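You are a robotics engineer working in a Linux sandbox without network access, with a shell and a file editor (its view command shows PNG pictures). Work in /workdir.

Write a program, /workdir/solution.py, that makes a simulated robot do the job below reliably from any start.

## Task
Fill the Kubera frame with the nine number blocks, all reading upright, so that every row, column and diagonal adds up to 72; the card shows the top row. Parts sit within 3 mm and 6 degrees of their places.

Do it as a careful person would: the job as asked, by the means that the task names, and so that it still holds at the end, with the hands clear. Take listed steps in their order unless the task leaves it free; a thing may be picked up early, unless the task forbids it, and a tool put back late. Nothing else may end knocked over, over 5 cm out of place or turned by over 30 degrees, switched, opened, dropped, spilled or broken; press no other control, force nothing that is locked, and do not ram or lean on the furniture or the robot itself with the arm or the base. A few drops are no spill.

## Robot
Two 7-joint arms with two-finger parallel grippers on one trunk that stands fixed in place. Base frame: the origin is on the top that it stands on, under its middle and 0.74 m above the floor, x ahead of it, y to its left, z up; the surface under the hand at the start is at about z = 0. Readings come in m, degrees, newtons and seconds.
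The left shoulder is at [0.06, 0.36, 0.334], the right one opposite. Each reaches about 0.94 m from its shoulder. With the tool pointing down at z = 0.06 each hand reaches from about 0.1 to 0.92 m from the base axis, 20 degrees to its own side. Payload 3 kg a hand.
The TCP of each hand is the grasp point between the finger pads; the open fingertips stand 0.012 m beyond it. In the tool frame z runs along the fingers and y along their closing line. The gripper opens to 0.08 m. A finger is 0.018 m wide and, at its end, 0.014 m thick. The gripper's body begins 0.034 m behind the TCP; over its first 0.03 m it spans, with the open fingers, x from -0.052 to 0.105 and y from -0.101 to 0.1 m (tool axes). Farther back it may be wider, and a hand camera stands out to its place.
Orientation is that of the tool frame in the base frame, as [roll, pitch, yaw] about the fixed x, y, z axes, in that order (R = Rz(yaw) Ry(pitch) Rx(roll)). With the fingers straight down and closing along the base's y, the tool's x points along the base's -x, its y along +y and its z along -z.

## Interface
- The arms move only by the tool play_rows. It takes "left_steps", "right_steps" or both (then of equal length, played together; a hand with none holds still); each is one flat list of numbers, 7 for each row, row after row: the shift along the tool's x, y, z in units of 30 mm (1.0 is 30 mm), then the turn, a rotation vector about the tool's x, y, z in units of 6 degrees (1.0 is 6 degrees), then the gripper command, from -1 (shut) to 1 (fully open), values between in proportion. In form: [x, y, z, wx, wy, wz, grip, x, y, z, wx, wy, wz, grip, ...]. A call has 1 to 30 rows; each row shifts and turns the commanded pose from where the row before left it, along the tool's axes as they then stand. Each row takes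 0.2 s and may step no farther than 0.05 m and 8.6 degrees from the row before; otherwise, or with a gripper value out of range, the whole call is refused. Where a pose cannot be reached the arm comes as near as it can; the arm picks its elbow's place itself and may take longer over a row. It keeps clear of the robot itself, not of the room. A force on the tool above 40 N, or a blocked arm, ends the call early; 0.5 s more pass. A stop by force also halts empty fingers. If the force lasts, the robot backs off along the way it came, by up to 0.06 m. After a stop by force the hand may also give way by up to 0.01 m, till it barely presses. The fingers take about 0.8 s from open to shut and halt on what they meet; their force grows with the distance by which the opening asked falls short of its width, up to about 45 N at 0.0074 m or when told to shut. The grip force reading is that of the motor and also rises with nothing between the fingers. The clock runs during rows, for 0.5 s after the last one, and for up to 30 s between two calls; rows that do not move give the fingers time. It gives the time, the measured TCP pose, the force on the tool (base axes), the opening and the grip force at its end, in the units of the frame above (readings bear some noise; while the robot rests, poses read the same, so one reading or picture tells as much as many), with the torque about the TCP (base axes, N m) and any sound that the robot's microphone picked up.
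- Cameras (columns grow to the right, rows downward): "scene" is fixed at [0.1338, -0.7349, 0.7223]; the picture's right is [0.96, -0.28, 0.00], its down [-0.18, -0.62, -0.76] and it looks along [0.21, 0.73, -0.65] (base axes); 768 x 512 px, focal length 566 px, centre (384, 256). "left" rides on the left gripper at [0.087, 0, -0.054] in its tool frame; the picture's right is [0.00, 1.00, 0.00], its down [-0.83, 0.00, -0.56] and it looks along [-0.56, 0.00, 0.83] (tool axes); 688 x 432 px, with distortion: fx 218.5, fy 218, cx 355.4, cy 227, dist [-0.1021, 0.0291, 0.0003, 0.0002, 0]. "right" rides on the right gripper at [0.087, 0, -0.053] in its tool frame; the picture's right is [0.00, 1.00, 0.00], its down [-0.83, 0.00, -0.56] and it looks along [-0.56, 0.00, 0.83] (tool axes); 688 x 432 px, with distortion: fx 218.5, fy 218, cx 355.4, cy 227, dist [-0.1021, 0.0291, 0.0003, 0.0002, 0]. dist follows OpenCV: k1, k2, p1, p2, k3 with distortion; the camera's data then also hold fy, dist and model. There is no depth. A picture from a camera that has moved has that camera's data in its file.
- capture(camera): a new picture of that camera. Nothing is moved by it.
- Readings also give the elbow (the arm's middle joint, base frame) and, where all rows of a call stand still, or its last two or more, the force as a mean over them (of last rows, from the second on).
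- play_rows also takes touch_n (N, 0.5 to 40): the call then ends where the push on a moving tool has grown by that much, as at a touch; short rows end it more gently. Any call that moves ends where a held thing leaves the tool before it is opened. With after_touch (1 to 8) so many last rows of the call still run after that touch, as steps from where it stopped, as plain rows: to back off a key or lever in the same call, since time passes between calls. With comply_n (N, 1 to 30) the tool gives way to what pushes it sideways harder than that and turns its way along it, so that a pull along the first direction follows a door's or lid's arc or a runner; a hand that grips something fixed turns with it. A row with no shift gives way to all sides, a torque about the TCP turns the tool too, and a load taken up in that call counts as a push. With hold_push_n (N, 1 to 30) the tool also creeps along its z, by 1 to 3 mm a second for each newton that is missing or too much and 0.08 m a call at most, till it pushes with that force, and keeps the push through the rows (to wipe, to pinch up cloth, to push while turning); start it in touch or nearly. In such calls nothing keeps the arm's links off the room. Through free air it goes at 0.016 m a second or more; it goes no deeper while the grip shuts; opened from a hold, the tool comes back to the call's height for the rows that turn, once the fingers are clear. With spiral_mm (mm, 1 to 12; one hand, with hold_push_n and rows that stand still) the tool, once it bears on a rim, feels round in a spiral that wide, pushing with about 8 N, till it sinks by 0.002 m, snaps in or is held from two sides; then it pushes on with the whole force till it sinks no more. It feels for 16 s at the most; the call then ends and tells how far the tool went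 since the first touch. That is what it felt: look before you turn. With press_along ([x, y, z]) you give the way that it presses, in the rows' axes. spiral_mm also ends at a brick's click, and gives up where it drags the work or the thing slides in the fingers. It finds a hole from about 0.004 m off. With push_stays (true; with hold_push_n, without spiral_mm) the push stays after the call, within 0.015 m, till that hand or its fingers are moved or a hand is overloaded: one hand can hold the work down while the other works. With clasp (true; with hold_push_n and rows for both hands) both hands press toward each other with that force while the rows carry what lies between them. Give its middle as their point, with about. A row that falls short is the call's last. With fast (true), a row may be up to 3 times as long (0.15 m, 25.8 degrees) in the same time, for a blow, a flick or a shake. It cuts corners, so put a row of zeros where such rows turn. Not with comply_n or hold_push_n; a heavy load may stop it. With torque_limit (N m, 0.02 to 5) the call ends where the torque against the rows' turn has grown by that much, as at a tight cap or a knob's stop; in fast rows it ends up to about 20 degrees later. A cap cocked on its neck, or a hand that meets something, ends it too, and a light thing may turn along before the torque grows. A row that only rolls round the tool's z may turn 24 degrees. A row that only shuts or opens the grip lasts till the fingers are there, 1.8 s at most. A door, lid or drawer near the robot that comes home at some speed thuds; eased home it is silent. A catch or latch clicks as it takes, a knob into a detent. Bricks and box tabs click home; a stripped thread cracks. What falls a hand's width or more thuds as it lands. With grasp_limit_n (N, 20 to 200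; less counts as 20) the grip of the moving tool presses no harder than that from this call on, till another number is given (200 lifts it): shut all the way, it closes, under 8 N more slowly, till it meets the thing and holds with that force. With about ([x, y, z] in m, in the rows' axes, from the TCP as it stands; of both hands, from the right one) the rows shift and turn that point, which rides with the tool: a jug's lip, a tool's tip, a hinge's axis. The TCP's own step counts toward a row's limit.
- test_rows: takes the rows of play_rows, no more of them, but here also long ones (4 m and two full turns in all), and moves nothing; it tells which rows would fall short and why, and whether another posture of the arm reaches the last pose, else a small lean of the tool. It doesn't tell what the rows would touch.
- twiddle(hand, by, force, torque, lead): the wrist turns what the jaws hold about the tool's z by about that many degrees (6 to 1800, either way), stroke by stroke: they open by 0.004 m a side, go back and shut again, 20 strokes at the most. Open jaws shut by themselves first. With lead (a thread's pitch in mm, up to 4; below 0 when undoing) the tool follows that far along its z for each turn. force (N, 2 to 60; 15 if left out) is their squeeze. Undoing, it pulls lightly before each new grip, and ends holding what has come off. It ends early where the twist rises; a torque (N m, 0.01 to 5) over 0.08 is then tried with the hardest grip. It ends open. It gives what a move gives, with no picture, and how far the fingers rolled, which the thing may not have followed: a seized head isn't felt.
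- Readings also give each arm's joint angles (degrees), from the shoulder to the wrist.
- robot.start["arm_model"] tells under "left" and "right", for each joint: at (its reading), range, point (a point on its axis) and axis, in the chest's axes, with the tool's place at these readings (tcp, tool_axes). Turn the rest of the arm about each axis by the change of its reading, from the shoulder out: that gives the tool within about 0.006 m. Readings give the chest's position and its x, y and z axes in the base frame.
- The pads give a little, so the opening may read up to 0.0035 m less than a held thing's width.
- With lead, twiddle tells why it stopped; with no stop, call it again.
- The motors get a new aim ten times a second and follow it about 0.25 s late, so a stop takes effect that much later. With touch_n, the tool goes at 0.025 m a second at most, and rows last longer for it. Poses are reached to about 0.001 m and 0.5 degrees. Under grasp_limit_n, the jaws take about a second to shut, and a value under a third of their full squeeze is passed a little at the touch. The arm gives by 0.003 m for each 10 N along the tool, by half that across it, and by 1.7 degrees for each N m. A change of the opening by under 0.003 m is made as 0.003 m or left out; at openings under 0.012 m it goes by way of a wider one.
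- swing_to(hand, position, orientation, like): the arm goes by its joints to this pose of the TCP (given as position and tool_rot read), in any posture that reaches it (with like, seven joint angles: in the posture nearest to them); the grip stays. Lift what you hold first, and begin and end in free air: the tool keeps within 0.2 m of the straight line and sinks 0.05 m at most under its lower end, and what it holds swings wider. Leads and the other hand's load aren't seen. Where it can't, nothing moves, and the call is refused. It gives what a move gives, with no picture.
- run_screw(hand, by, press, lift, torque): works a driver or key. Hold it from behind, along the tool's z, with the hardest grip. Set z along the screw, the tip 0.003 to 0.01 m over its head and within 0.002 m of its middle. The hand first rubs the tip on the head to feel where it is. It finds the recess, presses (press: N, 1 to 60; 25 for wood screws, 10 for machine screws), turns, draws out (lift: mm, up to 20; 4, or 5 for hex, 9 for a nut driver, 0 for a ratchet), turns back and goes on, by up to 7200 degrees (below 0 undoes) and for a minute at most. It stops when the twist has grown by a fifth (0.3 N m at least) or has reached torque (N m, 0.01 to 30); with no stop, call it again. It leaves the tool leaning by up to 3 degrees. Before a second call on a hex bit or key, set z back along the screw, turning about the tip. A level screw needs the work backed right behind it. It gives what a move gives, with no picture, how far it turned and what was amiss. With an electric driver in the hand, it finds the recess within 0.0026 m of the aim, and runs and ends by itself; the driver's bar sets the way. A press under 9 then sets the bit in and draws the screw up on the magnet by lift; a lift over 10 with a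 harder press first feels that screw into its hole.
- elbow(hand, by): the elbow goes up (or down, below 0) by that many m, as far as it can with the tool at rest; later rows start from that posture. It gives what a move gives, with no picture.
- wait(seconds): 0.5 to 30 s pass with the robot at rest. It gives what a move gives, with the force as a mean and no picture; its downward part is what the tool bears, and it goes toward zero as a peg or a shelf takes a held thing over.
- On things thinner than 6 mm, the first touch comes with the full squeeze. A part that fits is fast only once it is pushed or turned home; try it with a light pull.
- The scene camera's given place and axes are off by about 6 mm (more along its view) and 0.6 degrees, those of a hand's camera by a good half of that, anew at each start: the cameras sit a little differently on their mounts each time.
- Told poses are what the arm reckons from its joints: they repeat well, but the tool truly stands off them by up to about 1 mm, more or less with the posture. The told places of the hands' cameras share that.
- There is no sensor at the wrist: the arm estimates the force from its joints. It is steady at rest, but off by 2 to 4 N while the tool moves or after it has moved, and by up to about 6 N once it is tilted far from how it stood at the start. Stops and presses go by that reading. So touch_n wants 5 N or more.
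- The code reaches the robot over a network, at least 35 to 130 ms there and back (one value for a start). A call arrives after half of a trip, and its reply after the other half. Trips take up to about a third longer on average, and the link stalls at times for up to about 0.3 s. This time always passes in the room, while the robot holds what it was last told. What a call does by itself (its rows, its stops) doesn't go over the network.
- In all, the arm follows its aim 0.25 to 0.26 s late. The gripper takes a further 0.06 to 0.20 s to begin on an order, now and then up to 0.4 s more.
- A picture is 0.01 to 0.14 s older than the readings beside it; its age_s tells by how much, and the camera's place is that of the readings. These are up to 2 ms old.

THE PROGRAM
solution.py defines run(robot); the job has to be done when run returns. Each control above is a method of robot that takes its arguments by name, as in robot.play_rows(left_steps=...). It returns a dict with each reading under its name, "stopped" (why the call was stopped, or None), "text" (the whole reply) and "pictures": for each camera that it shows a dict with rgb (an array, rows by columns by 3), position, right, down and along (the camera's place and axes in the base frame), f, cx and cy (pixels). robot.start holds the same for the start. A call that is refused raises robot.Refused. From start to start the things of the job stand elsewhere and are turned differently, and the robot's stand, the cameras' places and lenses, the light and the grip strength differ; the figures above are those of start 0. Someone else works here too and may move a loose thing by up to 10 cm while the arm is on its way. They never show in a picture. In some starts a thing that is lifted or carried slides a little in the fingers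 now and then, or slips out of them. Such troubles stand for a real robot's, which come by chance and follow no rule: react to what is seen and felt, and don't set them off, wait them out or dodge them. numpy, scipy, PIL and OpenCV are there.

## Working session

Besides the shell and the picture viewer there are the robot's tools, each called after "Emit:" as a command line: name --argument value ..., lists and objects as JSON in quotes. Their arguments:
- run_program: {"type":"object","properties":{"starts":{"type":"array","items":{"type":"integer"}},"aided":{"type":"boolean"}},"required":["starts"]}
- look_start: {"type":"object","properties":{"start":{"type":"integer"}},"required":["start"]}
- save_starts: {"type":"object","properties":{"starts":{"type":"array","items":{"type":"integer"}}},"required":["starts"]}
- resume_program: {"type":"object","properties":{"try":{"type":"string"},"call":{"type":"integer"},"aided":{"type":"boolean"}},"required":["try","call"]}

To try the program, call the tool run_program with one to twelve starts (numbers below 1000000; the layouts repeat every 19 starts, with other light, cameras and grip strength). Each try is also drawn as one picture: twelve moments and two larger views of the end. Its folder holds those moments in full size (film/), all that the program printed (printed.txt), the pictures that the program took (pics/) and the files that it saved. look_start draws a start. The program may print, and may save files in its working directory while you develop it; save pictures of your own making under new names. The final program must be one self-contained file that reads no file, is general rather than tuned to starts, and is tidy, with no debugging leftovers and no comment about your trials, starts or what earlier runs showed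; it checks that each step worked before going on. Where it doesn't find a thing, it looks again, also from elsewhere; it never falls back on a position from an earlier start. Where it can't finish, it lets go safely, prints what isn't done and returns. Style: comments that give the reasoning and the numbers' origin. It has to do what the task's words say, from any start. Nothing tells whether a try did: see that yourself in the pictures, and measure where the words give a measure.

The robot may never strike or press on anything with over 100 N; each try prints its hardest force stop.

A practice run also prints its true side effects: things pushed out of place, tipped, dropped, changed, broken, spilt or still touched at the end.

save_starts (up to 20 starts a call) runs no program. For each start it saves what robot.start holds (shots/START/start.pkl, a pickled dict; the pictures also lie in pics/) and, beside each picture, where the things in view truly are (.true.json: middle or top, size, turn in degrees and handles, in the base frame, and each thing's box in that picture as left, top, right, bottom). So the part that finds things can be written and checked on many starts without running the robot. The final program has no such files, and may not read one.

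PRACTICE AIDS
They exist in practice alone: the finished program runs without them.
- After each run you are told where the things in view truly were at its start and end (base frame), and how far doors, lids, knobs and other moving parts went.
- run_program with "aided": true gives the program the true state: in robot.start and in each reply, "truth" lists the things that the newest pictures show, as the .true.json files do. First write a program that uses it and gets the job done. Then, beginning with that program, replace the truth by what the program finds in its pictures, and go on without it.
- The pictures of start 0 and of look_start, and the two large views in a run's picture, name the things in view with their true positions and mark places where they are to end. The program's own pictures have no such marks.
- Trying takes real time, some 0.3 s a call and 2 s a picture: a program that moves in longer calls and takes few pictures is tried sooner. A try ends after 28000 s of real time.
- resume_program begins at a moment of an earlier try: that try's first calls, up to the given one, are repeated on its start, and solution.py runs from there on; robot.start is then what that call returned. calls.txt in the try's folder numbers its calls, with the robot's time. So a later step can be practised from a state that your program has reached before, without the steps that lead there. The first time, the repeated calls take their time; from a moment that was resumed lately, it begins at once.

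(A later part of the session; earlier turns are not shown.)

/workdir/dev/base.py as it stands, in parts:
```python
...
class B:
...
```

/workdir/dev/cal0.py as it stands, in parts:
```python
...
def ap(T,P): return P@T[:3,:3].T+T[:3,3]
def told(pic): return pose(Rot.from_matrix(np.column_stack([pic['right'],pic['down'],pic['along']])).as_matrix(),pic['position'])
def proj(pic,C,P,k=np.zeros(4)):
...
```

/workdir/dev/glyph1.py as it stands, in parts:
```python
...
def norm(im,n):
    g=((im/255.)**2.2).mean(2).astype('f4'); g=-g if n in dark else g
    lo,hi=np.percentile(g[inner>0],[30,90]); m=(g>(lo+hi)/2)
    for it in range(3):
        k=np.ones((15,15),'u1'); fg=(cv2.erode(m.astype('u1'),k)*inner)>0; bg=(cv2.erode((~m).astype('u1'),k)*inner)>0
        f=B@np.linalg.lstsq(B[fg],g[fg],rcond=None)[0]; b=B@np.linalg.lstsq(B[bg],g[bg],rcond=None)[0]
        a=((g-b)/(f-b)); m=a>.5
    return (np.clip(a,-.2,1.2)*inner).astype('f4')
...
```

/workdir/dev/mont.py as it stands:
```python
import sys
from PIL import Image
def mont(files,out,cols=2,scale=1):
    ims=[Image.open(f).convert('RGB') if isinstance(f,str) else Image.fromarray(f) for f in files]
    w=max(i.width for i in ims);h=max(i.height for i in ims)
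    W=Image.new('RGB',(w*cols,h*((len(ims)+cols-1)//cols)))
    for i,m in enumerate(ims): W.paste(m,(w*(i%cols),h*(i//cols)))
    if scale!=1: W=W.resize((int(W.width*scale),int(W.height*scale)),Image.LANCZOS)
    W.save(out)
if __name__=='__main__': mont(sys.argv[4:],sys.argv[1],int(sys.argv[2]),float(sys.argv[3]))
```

View /workdir/pics/a.png

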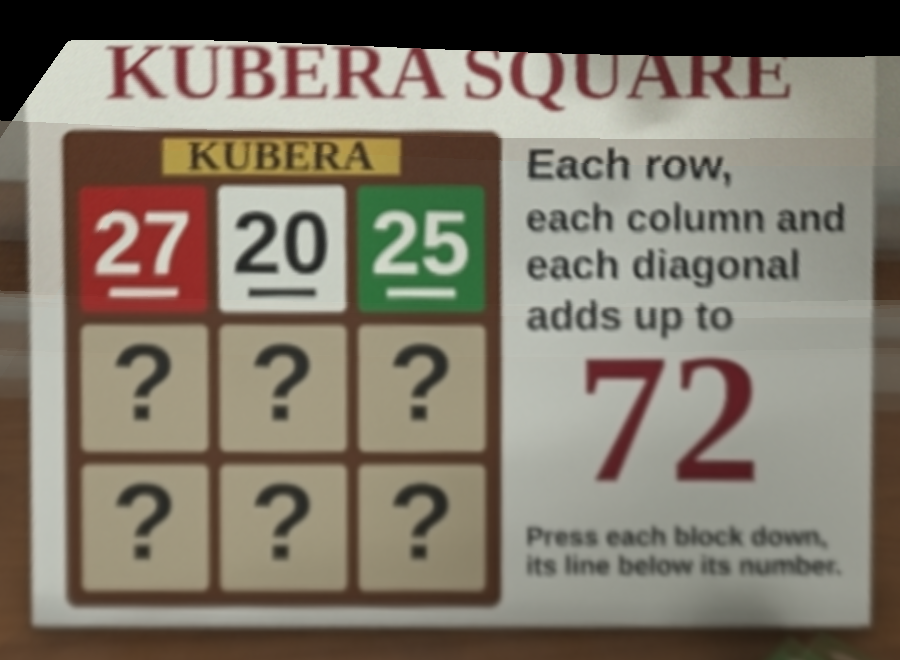

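```bash
cd /workdir; cat > dev/p0_head.py <<'E'
"""Fill the Kubera frame with the nine number blocks.

The hand cameras find the frame, read the card and read the blocks.  Each block is then gripped,
measured in the fingers against its pocket, fed in by touch and pressed down.  A block that no
single grip can bring to its pocket is first set down on the felt and gripped anew.

Poses are 4 x 4 matrices in the base frame, lengths are in metres and angles in degrees.  The pose
of a block, the frame or the card lies on its printed face: x to the reader's right, y up the print,
z out of the face.
"""
import itertools
from collections import Counter, namedtuple

import cv2
import numpy as np
from scipy.ndimage import gaussian_filter1d, map_coordinates
from scipy.spatial.transform import Rotation

# ---------------------------------------------------------------------------------------------
# The things of the job, as measured in calibrated close-up pictures and by touch
# ---------------------------------------------------------------------------------------------
TOTAL = 72
NUMBERS = range(20, 29)
FELT_Z = 0.009                        # top of the felt board; the table is at 0
BLOCK, BLOCK_HEIGHT = 0.041, 0.030
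FRAME_Z = FELT_Z + 0.024              # top of the frame; its origin is over the middle pocket
POCKET, POCKET_DEPTH, PITCH = 0.042, 0.012, 0.057
PROUD = BLOCK_HEIGHT - POCKET_DEPTH   # how far a seated block stands out of the frame
CELLS = list(itertools.product(range(3), range(3)))     # (row, column), row 0 next to the label
# Rectangles are (centre x, centre y, width, height).
FRAME_OUTLINE = (0, 0.012, 0.184, 0.208)
FRAME_LABEL = (0, 0.0982, 0.110, 0.022)
# The card's origin is where the middle line of its face would meet the table.
CARD_SLOPE = 60
CARD_SHEET = (0, 0.156, 0.420, 0.298)
CARD_PANEL = (-0.0835, 0.136, 0.218, 0.238)
CARD_TILE, CARD_PITCH, CARD_MIDDLE_TILE = 0.064, 0.0695, (-0.0835, 0.126)
CARD_PRINT_SCALE = 1.59               # the card's numbers against those on the blocks

# Outlines of a block's second digit, in 0.1 mm from the middle of the face; "/" begins a hole.
# The first digit stands DIGIT_STEP to the left, and the line runs below both.
DIGIT_STEP = 156
UNDERLINE = "-110,-117 110,-117 110,-140 -110,-140"
E
cat dev/digits.txt >> dev/p0_head.py
cat > dev/p1_geom.py <<'E'

# ---------------------------------------------------------------------------------------------
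# The robot, from its data sheet
# ---------------------------------------------------------------------------------------------
HANDS = ("left", "right")
SIDE = {"left": 1, "right": -1}
FULL_OPENING = 0.08
FINGERTIP = 0.012                     # beyond the TCP
DOWN = np.diag([-1.0, 1.0, -1.0, 1.0])    # fingers down, camera on the robot's side


# ---------------------------------------------------------------------------------------------
# Poses and boxes
# ---------------------------------------------------------------------------------------------
def shift(x=0.0, y=0.0, z=0.0):
    pose = np.eye(4)
    pose[:3, 3] = x, y, z
    return pose


def turn(x=0.0, y=0.0, z=0.0):
    """The turn with this rotation vector."""
    pose = np.eye(4)
    pose[:3, :3] = cv2.Rodrigues(np.radians([x, y, z]))[0]
    return pose


def nudge(step):
    """A small change of pose: three shifts in mm, then three turns in degrees."""
    return shift(*np.multiply(step[:3], 0.001)) @ turn(*step[3:6])


def inverse(pose):
    return np.linalg.inv(pose)


def apply(pose, points):
    return np.asarray(points) @ pose[:3, :3].T + pose[:3, 3]


def moved_to(pose, position):
    return shift(*(position - pose[:3, 3])) @ pose


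def length(vectors):
    return np.linalg.norm(vectors, axis=-1)


def unit(vectors):
    return vectors / np.maximum(length(vectors), 1e-12)[..., None]


def rotation_vector(pose):
    return Rotation.from_matrix(pose[:3, :3]).as_rotvec(degrees=True)


def near(a, b, distance, angle):
    between = inverse(a) @ b
    return length(between[:3, 3]) <= distance and length(rotation_vector(between)) <= angle


def wrap(angle):
    return (angle + 180) % 360 - 180


def bearing(vector):
    return np.degrees(np.arctan2(vector[1], vector[0]))


def slant(vector):
    """Angle between a unit vector and straight up."""
    return np.degrees(np.arccos(np.clip(vector[2], -1, 1)))


def level(pose, z):
    """The same place and heading, but lying flat at height z."""
    return shift(*pose[:2, 3], z) @ turn(z=bearing(pose[:3, 0]))


def plane_grid(xs, ys):
    x, y = np.meshgrid(xs, ys)
    return np.stack([x, y, np.zeros_like(x)], -1)


def centred(count, step):
    return (np.arange(count) - (count - 1) / 2) * step


def pocket_centre(cell):
    return (cell[1] - 1) * PITCH, (1 - cell[0]) * PITCH


def tile_centre(cell):
    return (CARD_MIDDLE_TILE[0] + (cell[1] - 1) * CARD_PITCH,
            CARD_MIDDLE_TILE[1] + (1 - cell[0]) * CARD_PITCH)


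Box = namedtuple("Box", "pose half")


def box(pose, xs, ys, zs):
    """The box that spans these ranges in the axes of pose."""
    spans = np.array([xs, ys, zs], float)
    return Box(pose @ shift(*spans.mean(1)), np.abs(spans[:, 1] - spans[:, 0]) / 2)


def block_box(pose):
    return box(pose, (-BLOCK / 2, BLOCK / 2), (-BLOCK / 2, BLOCK / 2), (-BLOCK_HEIGHT, 0))


def frame_box(pose):
    _, y, width, height = FRAME_OUTLINE
    return box(pose, (-width / 2, width / 2), (y - height / 2, y + height / 2), (FELT_Z - FRAME_Z, 0))


def card_box(pose):
    """The card and the stand behind it, with 10 mm to spare: a touch could topple it."""
    _, y, width, height = CARD_SHEET
    return box(pose, (-width / 2 - 0.01, width / 2 + 0.01), (-0.05, y + height / 2 + 0.01), (-0.18, 0.01))


def finger_boxes(tool, opening):
    """A finger is 14.5 mm thick at its tip and thickens in steps to 27 mm at its root."""
    steps = ((0.0155, 0.008, FINGERTIP), (0.018, 0.002, 0.008), (0.021, -0.007, 0.002),
             (0.027, -0.034, -0.007))
    return [box(tool, (-0.01, 0.01), (side * opening / 2, side * (opening / 2 + thick)), (back, front))
            for side in (-1, 1) for thick, back, front in steps]


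def hand_boxes(tool, opening):
    return finger_boxes(tool, opening) + [
        box(tool, (-0.04, 0.04), (-0.105, 0.105), (-0.11, -0.033)),      # the gripper's body
        box(tool, (0.03, 0.107), (-0.025, 0.025), (-0.12, -0.033)),      # the camera on its rod
        box(tool, (-0.075, 0.075), (-0.075, 0.075), (-0.30, -0.11))]     # the wrist


def clearance(some, others):
    """The least gap between two sets of boxes, by separating axes; below 0 they overlap."""
    if not some or not others:
        return np.inf
    a, b = np.broadcast_arrays(np.array([one.pose for one in some])[:, None],
                               np.array([one.pose for one in others])[None])
    axes_a, axes_b = a[..., :3, :3].swapaxes(2, 3), b[..., :3, :3].swapaxes(2, 3)
    crossed = np.cross(axes_a[:, :, :, None], axes_b[:, :, None]).reshape(*a.shape[:2], 9, 3)
    axes = np.concatenate([axes_a, axes_b, unit(crossed + 1e-9)], 2)
    apart = np.abs(np.einsum("nmkc,nmc->nmk", axes, b[..., :3, 3] - a[..., :3, 3]))
    apart -= np.einsum("nmkj,nj->nmk", np.abs(axes @ a[..., :3, :3]), [one.half for one in some])
    apart -= np.einsum("nmkj,mj->nmk", np.abs(axes @ b[..., :3, :3]), [one.half for one in others])
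    return apart.max(2).min()


def solve(residuals, start, spread, rounds, outlier=np.inf):
    """Gauss-Newton least squares.  Each unknown is expected within its spread of 0, and residuals
    beyond outlier lose weight."""
    x = np.array(start, float)
    stiffness = 1 / np.square(np.maximum(spread, 1e-6))
    for _ in range(rounds):
        errors = residuals(x)
        slopes = np.array([residuals(x + step) - errors for step in 0.05 * np.eye(len(x))]) / 0.05
        weighted = slopes / (1 + (errors / outlier) ** 2)
        step = np.linalg.solve(weighted @ slopes.T + np.diag(stiffness), weighted @ errors + stiffness * x)
        x -= step
        if np.abs(step).max() < 0.01:
            break
    return x
E
cat > dev/p2_vision.py <<'E'


# ---------------------------------------------------------------------------------------------
# Pictures
# ---------------------------------------------------------------------------------------------
class View:
    """One picture of a hand camera.  The mount corrects its told data: a nudge of the camera's
    pose, then the focal length's error in per cent."""

    def __init__(self, picture, mount, tool, opening):
        self.picture, self.tool = picture, tool
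        self.rgb = np.asarray(picture["rgb"], np.float32)
        # Blur mixes light, not pixel values, so print is compared with the gamma taken out.
        self.light = ((self.rgb / 255) ** 2.2).mean(2)
        self.told = shift(*picture["position"])
        axes = np.column_stack([picture["right"], picture["down"], picture["along"]])
        self.told[:3, :3] = Rotation.from_matrix(axes).as_matrix()
        self.fingers = finger_boxes(tool, opening)
        self.set_mount(mount)

    def set_mount(self, mount):
        self.camera = self.told @ nudge(mount)
        self.eye = self.camera[:3, 3]
        self.focal = np.array([self.picture["f"], self.picture["fy"]]) * (1 + mount[6] / 100)

    def project(self, points):
        local = (points - self.eye) @ self.camera[:3, :3]
        x, y = np.moveaxis(np.clip(local[..., :2] / np.maximum(local[..., 2:], 1e-4), -4, 4), -1, 0)
        k1, k2, p1, p2, k3 = self.picture["dist"]
        r2 = x * x + y * y
        radial = 1 + r2 * (k1 + r2 * (k2 + r2 * k3))
        bent = np.stack([x * radial + 2 * p1 * x * y + p2 * (r2 + 2 * x * x),
                         y * radial + 2 * p2 * x * y + p1 * (r2 + 2 * y * y)], -1)
        # The told centre counts from the picture's corner, array indices from a pixel's middle.
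        return bent * self.focal + [self.picture["cx"] - 0.5, self.picture["cy"] - 0.5]

    def sample(self, image, points):
        return cv2.remap(image, self.project(points).astype(np.float32), None, cv2.INTER_LINEAR,
                         borderMode=cv2.BORDER_REPLICATE)

    def covers(self, points):
        """Which points fall into the picture, whose lowest tenth shows the gripper's body."""
        pixels = self.project(points)
        rows, columns = self.light.shape
        return ((pixels > 3) & (pixels < (columns - 4, 0.9 * rows))).all(-1)

    def sees(self, points, boxes=(), margin=0.0015):
        """Which points are in the picture and hidden neither by the fingers nor by the boxes."""
        seen = self.covers(points)
        for pose, half in [*self.fingers, *boxes]:
            eye = (self.eye - pose[:3, 3]) @ pose[:3, :3]
            rays = (points - self.eye) @ pose[:3, :3] + 1e-12
            first, second = (-half - margin - eye) / rays, (half + margin - eye) / rays
            enters, leaves = np.minimum(first, second).max(-1), np.maximum(first, second).min(-1)
            seen &= (enters > leaves) | (enters > 1) | (leaves < 0)
        return seen


def blur(image, sigma):
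    return cv2.GaussianBlur(image, (0, 0), sigma, borderType=cv2.BORDER_REPLICATE)


def inside(points, rectangle):
    x, y, width, height = rectangle
    return (np.abs(points[..., 0] - x) < width / 2) & (np.abs(points[..., 1] - y) < height / 2)


def search(view, image, template, pixel, z, headings, count, either_sign=False):
    """The level poses at height z where a template fits best, the best first."""
    radius = min(1.5 * (view.eye[2] - z), 0.45)          # farther out, things are seen too flatly
    middle = view.eye[:2] + view.camera[:2, 2] * radius / 2
    steps = centred(int(2 * radius / pixel) + max(template.shape), pixel)
    grid = plane_grid(steps, steps)
    corner_to_middle = (np.array([*template.shape[::-1], 1]) - 1) / 2 * pixel
    peaks = []
    for heading in headings:
        plane = shift(*middle, z) @ turn(z=heading)
        flat = blur(view.sample(image, apply(plane, grid)), 0.8)
        scores = cv2.matchTemplate(flat, blur(template, 0.8), cv2.TM_CCOEFF_NORMED)
        scores = np.abs(scores) if either_sign else scores
        rows, columns = np.nonzero((scores == cv2.dilate(scores, np.ones((9, 9)))) & (scores > 0.35))
        places = apply(plane, grid[rows, columns] + corner_to_middle)
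        seen = view.sees(places)
        peaks += zip(scores[rows, columns][seen], places[seen], itertools.repeat(heading))
    poses = []
    for _, place, heading in sorted(peaks, key=lambda peak: -peak[0]):
        pose = shift(*place) @ turn(z=heading)
        if not any(length(place - other[:3, 3]) < 0.012 and near(pose, other, 0.012, 35) for other in poses):
            poses.append(pose)
            if len(poses) == count:
                break
    return poses


# ---------------------------------------------------------------------------------------------
# Reading numbers
# ---------------------------------------------------------------------------------------------
FACE_PIXEL = 0.0005
FACE = plane_grid(centred(72, FACE_PIXEL), centred(72, FACE_PIXEL))     # the face less its bevel
SHADING = np.linalg.qr(np.column_stack([np.ones(72 * 72), FACE.reshape(-1, 3)[:, :2]]))[0]
SECOND_DIGIT = inside(FACE, (0.008, 0.003, 0.017, 0.023))
LEGIBLE = 0.85                        # a true number correlates with its print by 0.9 or more

Reading = namedtuple("Reading", "number pose score")


def draw_number(number):
    """The ink on a block's face, on the grid FACE."""
    ink = np.zeros((1440, 1440), np.uint8)               # four pixels to 0.1 mm
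    for outline, left in ((DIGITS[number // 10], DIGIT_STEP), (DIGITS[number % 10], 0), (UNDERLINE, 0)):
        loops = [np.array([point.split(",") for point in loop.split()], int) for loop in outline.split("/")]
        cv2.fillPoly(ink, [(loop - (left, 0)) * 4 + 720 for loop in loops], 1)
    return cv2.resize(ink.astype(np.float32), FACE.shape[:2], interpolation=cv2.INTER_AREA)


PRINTS = {number: draw_number(number) for number in NUMBERS}
ANY_PRINT = np.mean(list(PRINTS.values()), 0)


def pattern(patch):
    """A patch as a unit vector, without its brightness and any even shading across it."""
    return unit(patch.ravel() - SHADING @ (patch.ravel() @ SHADING))


def face_patch(view, pose, scale=1.0):
    pixels = view.project(apply(pose, FACE * scale))
    return map_coordinates(view.light, [pixels[..., 1], pixels[..., 0]], float, order=1, mode="nearest")


def as_seen(view, pose, ink, scale=1.0):
    """A print with the blur, about 0.7 pixels, that it has in this view."""
    pixels = view.project(apply(pose, np.eye(3) * (1, 1, 0) * FACE_PIXEL * scale))
    across, up = np.clip(0.7 / (length(pixels[:2] - pixels[2]) + 1e-6), 0.3, 8)
    return cv2.GaussianBlur(ink, (0, 0), across, sigmaY=up, borderType=cv2.BORDER_REPLICATE)


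def fit_print(view, pose, ink, blurs, spread=(10, 10, 10, 15, 15, 15), scale=1.0):
    """Lay a print onto the picture, from coarse to fine.  Gives the pose and the correlation."""
    x = np.zeros(6)
    for sigma in blurs:
        def seen(step):
            return pattern(blur(face_patch(view, pose @ nudge(step), scale), sigma))
        wanted = pattern(blur(as_seen(view, pose @ nudge(x), ink, scale), sigma))
        wanted *= np.sign(seen(x) @ wanted)              # the ink may be light or dark
        # The factor weighs the picture against the spread; a blurred one tells less.
        x = solve(lambda step: (seen(step) - wanted) * 60 / (1 + sigma), x, spread, 6)
    return pose @ nudge(x), seen(x) @ wanted


def likeliest_number(view, pose, scale=1.0):
    patch = face_patch(view, pose, scale)[SECOND_DIGIT]

    def likeness(number):
        ink = as_seen(view, pose, PRINTS[number], scale)[SECOND_DIGIT]
        return abs(unit(ink - ink.mean()) @ unit(patch - patch.mean()))
    return max(NUMBERS, key=likeness)


def faces(view, pose):
    """Whether a face at this pose is turned to the camera enough to be read (within 75 degrees)."""
    return unit(view.eye - pose[:3, 3]) @ pose[:3, 2] > 0.26


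def read_number(view, guess, scale=1.0):
    """The number printed at about this pose, with its exact pose, or None."""
    if not (faces(view, guess) and view.covers(guess[:3, 3])):
        return None
    pose, score = fit_print(view, guess, ANY_PRINT, (4, 2), scale=scale)
    if score < 0.6:
        return None
    number = likeliest_number(view, pose, scale)
    for _ in range(2):
        pose, score = fit_print(view, pose, PRINTS[number], (2, 0.5), scale=scale)
        fitted, number = number, likeliest_number(view, pose, scale)
        if number == fitted:
            whole = view.covers(apply(pose, 0.85 * scale * FACE[::71, ::71])).all()
            return Reading(number, pose, score) if score > LEGIBLE and whole and faces(view, pose) else None
    return None


def settle(view, reading):
    """One picture gives distance and tilt only roughly.  If the block fits as well lying flat on
    the felt, on the table or in a pocket, take that pose."""
    if slant(reading.pose[:3, 2]) < 12:
        sight = reading.pose[:3, 3] - view.eye
        z = min((FELT_Z + BLOCK_HEIGHT, BLOCK_HEIGHT, FRAME_Z + PROUD), key=lambda z: abs(z - reading.pose[2, 3]))
        flat = level(moved_to(reading.pose, view.eye + sight * (z - view.eye[2]) / sight[2]), z)
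        pose, score = fit_print(view, flat, PRINTS[reading.number], (0.5,), (5, 5, 0, 0, 0, 5))
        if score > reading.score - 0.006:
            return reading._replace(pose=pose)
    return reading


def find_blocks(view, z=FELT_Z + BLOCK_HEIGHT):
    """The blocks that show their number at about height z, as {number: Reading}."""
    template = cv2.resize(ANY_PRINT, (24, 24), interpolation=cv2.INTER_AREA)
    found = {}
    for guess in search(view, np.sqrt(view.light), template, 3 * FACE_PIXEL, z, range(0, 360, 10), 50, True):
        if any(length(guess[:2, 3] - other.pose[:2, 3]) < 0.02 for other in found.values()):
            continue
        reading = read_number(view, guess)
        # The card's larger numbers read as blocks that hang high in the air.
        if reading and 0.012 < reading.pose[2, 3] < 0.095:
            if reading.number not in found or reading.score > found[reading.number].score:
                found[reading.number] = settle(view, reading)
    return found


# ---------------------------------------------------------------------------------------------
# The frame
# ---------------------------------------------------------------------------------------------
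RIM, OUTLINE, LABEL = range(3)
# How far the frame may seem to lie off its height and off level (mm, degrees) once a camera is
# calibrated: the arm's own error, which changes with its posture.
POSTURE_ERROR = np.array([0.4, 0.4, 0.4, 0.12, 0.12, 0.12])
MOUNT_ERROR = np.array([4, 4, 4, 0.5, 0.5, 0.5, 0.4])

Edges = namedtuple("Edges", "points pixels normals expected")


def frame_model():
    """Points 5 mm apart on the edges of the frame's top, their outward normals and their kind."""
    shapes = [((*pocket_centre(cell), POCKET, POCKET), RIM) for cell in CELLS]
    rows = []
    for (x, y, width, height), kind in shapes + [(FRAME_OUTLINE, OUTLINE), (FRAME_LABEL, LABEL)]:
        for nx, ny in ((1, 0), (-1, 0), (0, 1), (0, -1)):
            span = height if nx else width
            for along in centred(int(span / 0.005) - 1, 0.005):
                point = (x + nx * width / 2 + ny * along, y + ny * height / 2 + nx * along, 0)
                rows.append((point, (nx, ny, 0), kind))
    return [np.array(column) for column in zip(*rows)]


FRAME_MODEL = frame_model()


def frame_edges(view, frame, reach, boxes=()):
    """Where the picture shows the frame's edges, within reach pixels of where they should be."""
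    points, outward, kind = FRAME_MODEL
    pixels = view.project(apply(frame, points))
    tangents = unit(view.project(apply(frame, points + 1e-4 * np.cross(outward, (0, 0, 1)))) - pixels)
    normals = tangents[:, ::-1] * (1, -1)
    # A wall seen as a sliver puts a second edge right beside its top edge and pulls it aside.
    wall = ((view.project(apply(frame, points - (0, 0, POCKET_DEPTH))) - pixels) * normals).sum(1)
    wall *= np.where(kind == RIM, -1, 2)
    usable = view.sees(apply(frame, points), boxes, 0.002) & ((kind == LABEL) | (wall < -0.5) | (wall > 3))

    offsets = np.arange(-reach - 1, reach + 1.1, 0.25)
    lines = pixels[:, None] + offsets[:, None] * normals[:, None]
    colours = np.mean([cv2.remap(view.rgb, (lines + step * tangents[:, None]).astype(np.float32), None,
                                 cv2.INTER_CUBIC, borderMode=cv2.BORDER_REPLICATE) for step in range(-2, 3)], 0)
    slopes = 4 * gaussian_filter1d(colours, 2.5, axis=1, order=1, mode="nearest")
    # Outward it gets lighter at a pocket's rim and darker at the label's.
    sense = np.select([kind == RIM, kind == LABEL], [1, -1])[:, None]
    strength = length(slopes) * (slopes.sum(2) * sense >= 0)
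    before, here, after = strength[:, :-2], strength[:, 1:-1], strength[:, 2:]
    merit = ((here > before) & (here >= after) & (here > 3)) * np.sqrt(here)
    best = np.arange(len(points)), (merit * np.exp(-0.5 * (offsets[1:-1] / reach) ** 2)).argmax(1)
    between = (before - after)[best] / np.minimum((before - 2 * here + after)[best], -1e-9) / 8
    found = pixels + (offsets[1:-1][best[1]] + between)[:, None] * normals
    keep = usable & (merit[best] > 0)
    return Edges(points[keep], found[keep], normals[keep], usable.sum())


def edge_errors(view, frame, edges):
    return ((view.project(apply(frame, edges.points)) - edges.pixels) * edges.normals).sum(1)


def fit_frame(view, guess, reaches, spread, boxes=()):
    """The frame's pose near a guess, and the share of its visible edges that bear it out."""
    x = np.zeros(6)
    for reach in reaches:
        edges = frame_edges(view, guess @ nudge(x), reach, boxes)
        if len(edges.points) < 20:
            return guess, 0.0
        x = solve(lambda step: edge_errors(view, guess @ nudge(step), edges) * 2, x, spread, 5, reach / 2)
    frame = guess @ nudge(x)
    return frame, (np.abs(edge_errors(view, frame, edges)) < 0.7).sum() / edges.expected


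def find_frame(view, boxes=()):
    """The frame's pose or None.  The yellow label proposes it, the edges have to bear it out."""
    red, green, blue = np.moveaxis(view.rgb, 2, 0)
    yellowness = np.maximum(np.minimum(red, green) - blue, 0)
    template = inside(plane_grid(centred(68, 0.002), centred(17, 0.002)), (0, 0, *FRAME_LABEL[2:]))
    labels = search(view, yellowness, template.astype(np.float32), 0.002, FRAME_Z, range(0, 180, 3), 4)
    fits = [fit_frame(view, label @ turn(z=flip) @ shift(y=-FRAME_LABEL[1]), (7, 5, 3, 2, 1.5),
                      (10, 10, 3, 0.4, 0.4, 4), boxes) for label in labels for flip in (0, 180)]
    frame, share = max(fits, key=lambda fit: fit[1], default=(None, 0))
    return frame if share > 0.55 else None


def calibrate(views, frames):
    """The camera's mount and the frame's pose that agree with the frame as found in all views.
    The mount's error turns with the hand while the frame stays, which tells the two apart."""
    sightings = [(view, frame_edges(view, frame, 1.5, boxes)) for view, (frame, boxes) in zip(views, frames)]
    start = level(frames[-1][0], FRAME_Z)

    def errors(x):
        each = []
        for (view, edges), posture in zip(sightings, x[13:].reshape(-1, 6)):
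            view.set_mount(x[:7])
            each.append(2 * edge_errors(view, start @ nudge(x[7:13] + posture), edges))
        return np.concatenate(each)
    spread = np.concatenate([MOUNT_ERROR, (10, 10, 0, 0, 0, 3), np.tile(POSTURE_ERROR, len(views))])
    x = solve(errors, np.zeros(len(spread)), spread, 3)
    x = solve(errors, x, spread, 6, 0.8)
    for view in views:
        view.set_mount(x[:7])
    return x[:7], start @ nudge(x[7:13]), np.abs(x / np.maximum(spread, 1e-3)).max()


# ---------------------------------------------------------------------------------------------
# The card
# ---------------------------------------------------------------------------------------------
def card_shades(points):
    """Rough brightness of the card's print: white sheet, brown panel, tan tiles with a mark."""
    shades = np.where(inside(points, CARD_PANEL), 0.3, np.where(inside(points, CARD_SHEET), 1.0, 0.35))
    for cell in CELLS:
        shades[inside(points, (*tile_centre(cell), CARD_TILE, CARD_TILE))] = 0.8 if cell[0] else 0.65
        if cell[0]:
            shades[inside(points, (*tile_centre(cell), 0.016, 0.036))] = 0.5
    return shades.astype(np.float32)


def find_card(view):
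    """The card's pose and the three numbers of its top row, or None."""
    grid = plane_grid(np.arange(-0.206, 0.06, 0.004), np.arange(-0.006, 0.232, 0.004))
    template = card_shades(grid)
    grey = view.rgb.mean(2)
    # The card stands before the robot and faces it: try each distance and heading, and slide the
    # template sideways along that plane.
    strip = plane_grid(np.arange(-0.7, 0.7, 0.004), grid[:, 0, 1])
    guesses = []
    for heading, distance in itertools.product(range(-30, 31, 4), np.arange(0.3, 0.72, 0.008)):
        foot = turn(z=heading - 90) @ shift(y=distance)
        flat = view.sample(grey, apply(foot @ turn(x=CARD_SLOPE), strip))
        scores = cv2.matchTemplate(blur(flat, 1), blur(template, 1), cv2.TM_CCOEFF_NORMED)[0]
        guesses.append((scores.max(), foot @ shift(x=strip[0, scores.argmax(), 0] - grid[0, 0, 0])))

    def contrast(image, sigma):
        return unit((blur(image, sigma) - blur(image, 8)).ravel())
    for _, foot in sorted(guesses, key=lambda guess: -guess[0])[:8]:
        for sigma in (2, 1):
            def errors(step):
                flat = view.sample(grey, apply(foot @ nudge(step * (10, 10, 0, 0, 0, 3)) @ turn(x=CARD_SLOPE), grid))
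                return (contrast(flat, sigma) - contrast(template, sigma)) * 30
            foot = foot @ nudge(solve(errors, np.zeros(6), np.full(6, 3), 10) * (10, 10, 0, 0, 0, 3))
        card = foot @ turn(x=CARD_SLOPE)
        tiles = [card @ shift(*tile_centre((0, column))) for column in range(3)]
        readings = [read_number(view, tile, CARD_PRINT_SCALE) for tile in tiles]
        if all(reading and near(reading.pose, tile, 0.025, 15) for reading, tile in zip(readings, tiles)):
            return card, [reading.number for reading in readings]
    return None


def magic_square(top):
    """{number: cell} for the square with this top row, or None if there is none.  The middle is
    a third of the total, and each line through it fixes the cell across from a known one."""
    middle = TOTAL // 3
    bottom = [TOTAL - middle - number for number in reversed(top)]
    numbers = top + [TOTAL - above - below for above, below in zip(top, bottom)] + bottom
    return dict(zip(numbers, CELLS)) if sum(top) == TOTAL and sorted(numbers) == list(NUMBERS) else None
E
cat dev/p0_head.py dev/p1_geom.py dev/p2_vision.py > dev/sol.py
cat > dev/t1.py <<'E'
import sys,pickle,time; sys.path.insert(0,'dev')
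from sol import *
names=dict(white=20,pink=21,blue=22,orange=23,yellow=24,green=25,purple=26,red=27,black=28)
np.set_printoptions(precision=1,suppress=True,linewidth=200)
for s in (0,19,38):
    L=pickle.load(open(f'runs/006_start{s}/log.pkl','rb'))
    def V(i,m):
        T=shift(*L[i]['tool'][0]);T[:3,:3]=L[i]['tool'][1]; return View(L[i]['pic'],m,T,.08)
    vs=[V(i,np.zeros(7)) for i in (0,6,8,10)]; t=time.time(); fs=[find_frame(v) for v in vs]; print('frames %.1f s'%(time.time()-t),[None if f is None else f[:3,3]*1e3 for f in fs])
    t=time.time();m,F,w=calibrate(vs,[(f,()) for f in fs]); print(m.round(2).tolist(),F[:3,3]*1e3,w,time.time()-t)
    for i in (0,1,2):
        t=time.time();c=find_card(V(i,m)); print('card',c and (c[0][:3,3]*1e3,bearing(c[0][:3,0]),c[1]),'%.1f s'%(time.time()-t))
    tr={names[t['name'].split()[0]]:t for t in L[3]['truth'] if 'block' in t['name']}
    for i in (0,3,4):
        t=time.time();B=find_blocks(V(i,m)); print(i,'%.1f s'%(time.time()-t),' '.join(f"{n}:{r.score:.2f},{length(block_box(r.pose).pose[:3,3]-tr[n]['centre'])*1e3:.0f}mm,{wrap(bearing(r.pose[:3,0])-tr[n]['yaw']):.0f},T{slant(r.pose[:3,2]):.0f}" for n,r in sorted(B.items()) if n in tr))
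E
OMP_NUM_THREADS=1 python3 dev/t1.py
```

```text
frames 2.8 s [array([320.7, -88. ,  31.2]), array([325.1, -87. ,  32.2]), array([324. , -82.7,  32.1]), array([319. , -85.3,  31.9])]
[2.76, 2.51, 0.01, 0.16, 0.0, -0.04, 0.06] [322.2 -85.4  33. ] 1.1385129781872079 0.09338092803955078
card None 2.1 s
card None 2.9 s
card (array([504.4, -86.3,   0. ]), np.float64(-87.65065439180161), [27, 20, 25]) 1.2 s
0 4.1 s 21:0.99,1mm,-0,T0 22:0.99,2mm,0,T0 23:0.99,1mm,-0,T0 25:0.99,1mm,-0,T0 26:0.99,10mm,0,T3 27:0.99,14mm,0,T3
3 3.8 s 21:0.99,1mm,0,T0 22:0.99,1mm,0,T0 23:0.99,1mm,-0,T0 26:0.99,9mm,0,T3 27:0.99,11mm,0,T3 28:0.99,2mm,-0,T0
4 2.8 s 21:1.00,1mm,-0,T0 22:1.00,1mm,0,T0 23:1.00,1mm,-0,T0 26:0.99,1mm,-0,T0 27:0.99,1mm,0,T0 28:1.00,2mm,-0,T0
frames 2.7 s [array([322.2, -86.6,  30.9]), array([323.7, -86.6,  31.3]), array([323.6, -84.4,  31.5]), array([321.1, -85.4,  31.8])]
[1.65, 1.91, -0.65, 0.1, -0.16, 0.04, -0.05] [322.6 -85.6  33. ] 1.5157445300513102 0.09466242790222168
card None 2.2 s
card None 2.7 s
card None 2.4 s
0 3.7 s 21:0.97,10mm,-1,T0 22:0.97,1mm,-0,T0 23:0.97,2mm,-1,T0 25:0.97,2mm,-1,T0 26:0.98,1mm,-0,T0 27:0.97,8mm,0,T3
3 3.5 s 21:0.98,1mm,-0,T0 22:0.98,1mm,-0,T0 23:0.98,2mm,-0,T0 26:0.98,1mm,-0,T0 27:0.98,2mm,-0,T0 28:0.98,0mm,-0,T0
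4 2.6 s 21:0.99,1mm,-0,T0 22:0.99,1mm,0,T0 23:0.99,2mm,-0,T0 26:0.99,1mm,-0,T0 27:0.99,3mm,-0,T0 28:0.99,0mm,-1,T0
frames 2.8 s [None, None, array([322.6, -86.1,  34.1]), array([325. , -84.4,  33.5])]Traceback (most recent call last):
  File "/workdir/dev/t1.py", line 10, in <module>
    t=time.time();m,F,w=calibrate(vs,[(f,()) for f in fs]); print(m.round(2).tolist(),F[:3,3]*1e3,w,time.time()-t)
                        ~~~~~~~~~^^^^^^^^^^^^^^^^^^^^^^^^^
  File "/workdir/dev/sol.py", line 533, in calibrate
    sightings = [(view, frame_edges(view, frame, 1.5, boxes)) for view, (frame, boxes) in zip(views, frames)]
                        ~~~~~~~~~~~^^^^^^^^^^^^^^^^^^^^^^^^^
  File "/workdir/dev/sol.py", line 477, in frame_edges
    pixels = view.project(apply(frame, points))
                          ~~~~~^^^^^^^^^^^^^^^
  File "/workdir/dev/sol.py", line 110, in apply
    return np.asarray(points) @ pose[:3, :3].T + pose[:3, 3]
                                ~~~~^^^^^^^^
TypeError: 'NoneType' object is not subscriptable
```

```bash
cd /workdir; cat > dev/t2.py <<'E'
import sys,pickle,time; sys.path.insert(0,'dev')
from sol import *
from mont import mont
np.set_printoptions(precision=2,suppress=True,linewidth=200)
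def V(i,m):
    T=shift(*L[i]['tool'][0]);T[:3,:3]=L[i]['tool'][1]; return View(L[i]['pic'],np.array(m,float),T,.08)
L=pickle.load(open(f'runs/006_start38/log.pkl','rb'))
for i in (0,6,8):
    view=V(i,np.zeros(7))
    print(fit_frame(view,shift(.323,-.085,.033)@turn(z=-90),(7,5,3,2,1.5),(10, 10, 3, 0.4, 0.4, 4))[1])
    red, green, blue = np.moveaxis(view.rgb, 2, 0)
    yellowness = np.maximum(np.minimum(red, green) - blue, 0)
    template = inside(plane_grid(centred(68, 0.002), centred(17, 0.002)), (0, 0, *FRAME_LABEL[2:]))
    print([(l[:2,3],round(bearing(l[:3,0]))) for l in search(view, yellowness, template.astype(np.float32), 0.002, FRAME_Z, range(0, 180, 3), 4)])
L=pickle.load(open(f'runs/006_start0/log.pkl','rb'));m=[2.76, 2.51, 0.01, 0.16, 0.0, -0.04, 0.06]
view=V(3,m); ims=[]
def nm(a): return cv2.resize(((a-a.min())/(np.ptp(a))*255).astype('u1')[::-1],None,fx=2,fy=2)
template = cv2.resize(ANY_PRINT, (24, 24), interpolation=cv2.INTER_AREA)
for k,g in enumerate(search(view, np.sqrt(view.light), template, 3 * FACE_PIXEL, .039, range(0, 360, 10), 50, True)):
    p,s=fit_print(view,g,ANY_PRINT,(4,2)); r=read_number(view,g)
    if k<12 or r:
        print(k,g[:2,3],round(bearing(g[:3,0])),round(s,2),p[:3,3],round(slant(p[:3,2])),r and (r.number,round(r.score,3),r.pose[:3,3]*1e3))
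        if r: p=r.pose
        ims.append(np.vstack([nm(face_patch(view,g)),nm(face_patch(view,p)),nm(as_seen(view,p,PRINTS[r.number] if r else ANY_PRINT))]))
mont(ims[:10],'pics/a.png',10)
E
OMP_NUM_THREADS=1 python3 dev/t2.py
```

```text
0.9432624113475178
[(array([0.79, 0.05]), 0), (array([0.81, 0.06]), 0), (array([0.78, 0.39]), 0), (array([ 0.7 , -0.31]), 3)]
0.9408866995073891
[(array([0.35, 0.1 ]), 6), (array([0.35, 0.09]), 18), (array([0.35, 0.08]), 33), (array([0.36, 0.09]), 36)]
0.9691516709511568
[(array([ 0.42, -0.09]), 90), (array([ 0.35, -0.13]), 90), (array([ 0.27, -0.13]), 84), (array([ 0.35, -0.1 ]), 87)]
0 [ 0.37 -0.22] 50 0.97 [ 0.37 -0.22  0.05] 3 (23, np.float64(0.994), array([ 370.13, -221.01,   43.53]))
1 [0.2  0.08] 10 0.97 [0.21 0.08 0.04] 1 (28, np.float64(0.994), array([204.64,  83.25,  39.28]))
2 [0.35 0.09] -160 0.95 [0.35 0.09 0.05] 2 (26, np.float64(0.987), array([353.26,  85.63,  46.86]))
3 [0.42 0.14] 80 0.93 [0.42 0.14 0.04] 2 (22, np.float64(0.992), array([416.03, 138.1 ,  37.87]))
4 [0.42 0.06] -100 0.9 [0.42 0.06 0.04] 8 (21, np.float64(0.994), array([418.05,  59.8 ,  40.15]))
5 [ 0.36 -0.29] -20 0.88 [ 0.36 -0.29  0.05] 2 (27, np.float64(0.99), array([ 358.58, -288.27,   47.42]))
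6 [0.41 0.14] -100 0.72 [0.41 0.14 0.04] 10 None
7 [ 0.36 -0.29] 160 0.72 [ 0.36 -0.28  0.06] 9 None
8 [0.2  0.09] -170 0.72 [0.21 0.08 0.06] 7 None
9 [ 0.33 -0.08] -90 0.66 [ 0.32 -0.08  0.03] 18 None
10 [ 0.42 -0.05] -90 0.68 [ 0.41 -0.05  0.06] 20 None
11 [0.36 0.09] 60 0.63 [0.36 0.1  0.03] 4 None
```

View /workdir/pics/a.png

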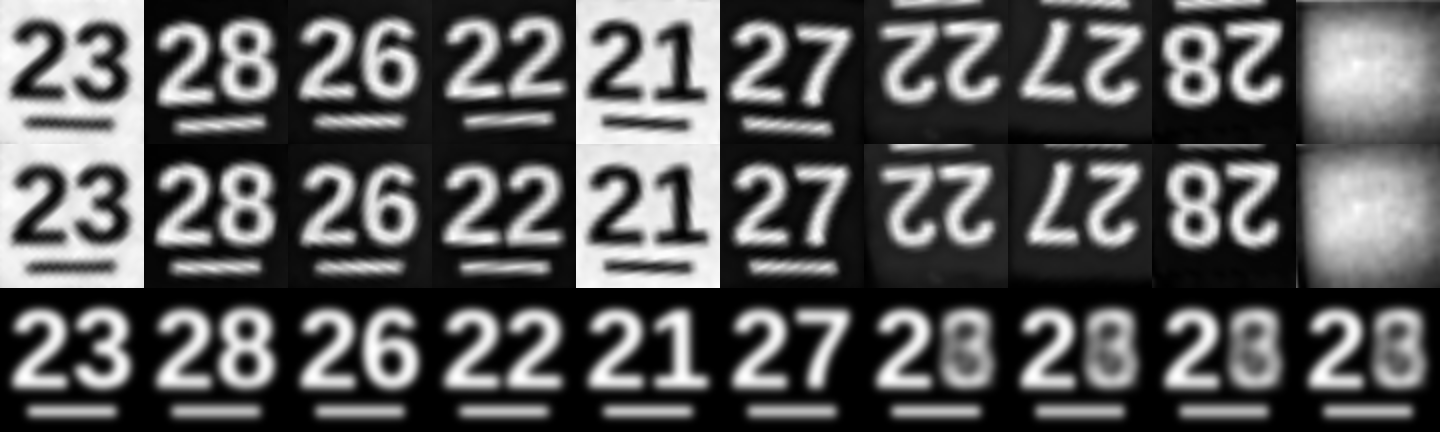

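```bash
cd /workdir; python3 - <<'E'
s=open('dev/p2_vision.py').read()
s=s.replace('''def search(view, image, template, pixel, z, headings, count, either_sign=False):
    """The level poses at height z where a template fits best, the best first."""''','''def search(view, image, template, pixel, z, headings, count, either_sign=False):
    """The level poses at height z where a template fits an image (0 to 1) best, the best first."""''')
s=s.replace('''    peaks = []
    for heading''','''    # A faint chequer keeps blank patches from correlating by chance.
    chequer = 0.03 * (np.indices(grid.shape[:2]).sum(0) % 2).astype(np.float32)
    peaks = []
    for heading''')
s=s.replace("flat = blur(view.sample(image, apply(plane, grid)), 0.8)","flat = blur(view.sample(image, apply(plane, grid)), 0.8) + chequer")
s=s.replace('''        pose = shift(*place) @ turn(z=heading)
        if not any(length(place - other[:3, 3]) < 0.012 and near(pose, other, 0.012, 35) for other in poses):
            poses.append(pose)''','''        rivals = [bearing(other[:3, 0]) for other in poses if length(place - other[:3, 3]) < 0.015]
        if len(rivals) < 2 and all(abs(wrap(heading - rival)) > 35 for rival in rivals):
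            poses.append(shift(*place) @ turn(z=heading))''')
s=s.replace("for _, place, heading in sorted(peaks, key=lambda peak: -peak[0]):","for _, place, heading in sorted(peaks, key=lambda peak: -peak[0])[:3000]:")
s=s.replace("np.maximum(np.minimum(red, green) - blue, 0)","(np.minimum(red, green) - blue) / 255")
s=s.replace("range(0, 360, 10), 50, True","range(0, 360, 10), 70, True")
open('dev/p2_vision.py','w').write(s)
E
cat dev/p0_head.py dev/p1_geom.py dev/p2_vision.py > dev/sol.py
cat > dev/t3.py <<'E'
import sys,pickle,time; sys.path.insert(0,'dev')
from sol import *
names=dict(white=20,pink=21,blue=22,orange=23,yellow=24,green=25,purple=26,red=27,black=28)
np.set_printoptions(precision=1,suppress=True,linewidth=200)
rows=[]
for s in (0,19,38):
    L=pickle.load(open(f'runs/006_start{s}/log.pkl','rb'))
    def V(i,m):
        T=shift(*L[i]['tool'][0]);T[:3,:3]=L[i]['tool'][1]; return View(L[i]['pic'],m,T,.08)
    vs=[V(i,np.zeros(7)) for i in (0,6,8,10)]; fs=[find_frame(v) for v in vs]
    m,F,w=calibrate(vs,[(f,()) for f in fs]); print(m.round(2).tolist(),F[:3,3]*1e3,w)
    tr={names[t['name'].split()[0]]:t for l in L for t in l['truth'] if 'block' in t['name']}
    print(sorted(find_blocks(V(0,m))),sorted(find_blocks(V(3,m))))
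    for i in list(range(12))+list(range(24,len(L))):
        v=V(i,m)
        for n,t in tr.items():
            T=shift(*t['centre'])@turn(x=-t['tilt']*np.sign(t['centre'][1]))@turn(z=t['yaw'])@shift(z=.015)
            if not v.sees(apply(T,FACE[::20,::20])).all(): continue
            r=read_number(v,T)
            if r: rows.append([n,length(v.eye-T[:3,3]),np.degrees(np.arccos(unit(v.eye-T[:3,3])@T[:3,2])),(length(r.pose[:3,3]-v.eye)/length(T[:3,3]-v.eye)-1)*100,length(rotation_vector(inverse(T)@r.pose)[:2]),r.score,r.number==n])
R=np.array(rows); print(len(R),R[:,6].mean())
for lo,hi in [(0,.12),(.12,.16),(.16,.22),(.22,.3),(.3,.6)]:
    k=(R[:,1]>lo)&(R[:,1]<=hi); print(lo,hi,k.sum(),'depth%% mean %.2f sd %.2f  tilt med %.1f max %.1f score min %.2f'%(R[k,3].mean(),R[k,3].std(),np.median(R[k,4]),R[k,4].max(),R[k,5].min()),np.array([np.median(R[k&(R[:,0]==n),3]) if (k&(R[:,0]==n)).any() else np.nan for n in NUMBERS]))
E
OMP_NUM_THREADS=1 python3 dev/t3.py
```

```text
[2.76, 2.51, 0.01, 0.16, 0.0, -0.04, 0.06] [322.2 -85.4  33. ] 1.1385129781872079
[20, 21, 22, 23, 25, 26, 27] [21, 22, 23, 26, 27, 28]
[1.65, 1.91, -0.65, 0.1, -0.16, 0.04, -0.05] [322.6 -85.6  33. ] 1.5157445300513102
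[21, 22, 23, 25, 26, 27] [21, 22, 23, 26, 27, 28]
[-1.09, -0.36, 0.31, 0.23, -0.14, 0.02, -0.03] [323.3 -84.5  33. ] 1.6042983114762013
[21, 22, 23, 25, 26, 27] [21, 22, 23, 26, 27, 28]
375 1.0
0 0.12 52 depth% mean -0.18 sd 0.37  tilt med 1.6 max 5.3 score min 0.88 [ nan  0.3  0.  -0.5  0.2 -0.5 -0.3 -0.3 -0.4]
0.12 0.16 120 depth% mean 0.06 sd 0.58  tilt med 0.7 max 3.7 score min 0.90 [-0.2  0.3  0.2  0.   0.2  0.8  0.  -0.3 -0. ]
0.16 0.22 45 depth% mean 0.09 sd 0.72  tilt med 0.4 max 1.1 score min 0.98 [ 0.   0.4  nan -0.1  0.5  nan -0.1 -0.4  nan]
0.22 0.3 68 depth% mean 0.32 sd 1.47  tilt med 0.7 max 2.1 score min 0.92 [ nan  1.   0.4 -0.1  nan  0.4  0.1  0.7  0.2]
0.3 0.6 90 depth% mean 0.50 sd 1.61  tilt med 0.8 max 3.4 score min 0.90 [ 1.3  1.4  0.3  0.5  1.7  0.6 -0.6 -0.1  0.2]
```

```bash
cd /workdir; cat > dev/post.py <<'E'
import sys,pickle; sys.path.insert(0,'dev')
from sol import *
from mont import mont
I=np.eye(4)
boxes=[box(I,(-.03,.075),(-.05,.05),(0,.06)),box(I,(-.1,.075),(-.025,.025),(0,.14))]
for s in(1,-1): boxes+=[box(shift(.06,.36*s),(-.15,.075),(-.08,.08),(0,.14)),box(shift(.06,.36*s),(-.06,.06),(-.06,.06),(0.14,.4))]
ims=[]
for s in (2,3,7,8,10,15,17,14):
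    p=pickle.load(open(f'shots/{s}/start.pkl','rb'))['pictures']['scene']
    R=np.array([p['right'],p['down'],p['along']])
    def pr(P): q=(P-p['position'])@R.T; return (q[...,:2]/q[...,2:]*p['f']+[p['cx'],p['cy']])
    im=cv2.resize(cv2.copyMakeBorder(p['rgb'],0,100,0,100,0),None,fx=2,fy=2)
    for T,h in boxes:
        C=np.array(list(itertools.product((-1,1),repeat=3))); uv=(pr(apply(T,C*h))*2).astype(int)
        for i in range(8):
            for j in range(i):
                if abs(C[i]-C[j]).sum()==2: cv2.line(im,uv[i],uv[j],(0,255,0),1)
    c=(pr(np.array([0.02,0,.06]))*2).astype(int); ims.append(im[c[1]-150:c[1]+150,max(0,c[0]-160):c[0]+160])
mont(ims,'pics/a.png',4)
E
python3 dev/post.py
```

```text
(no output)
```

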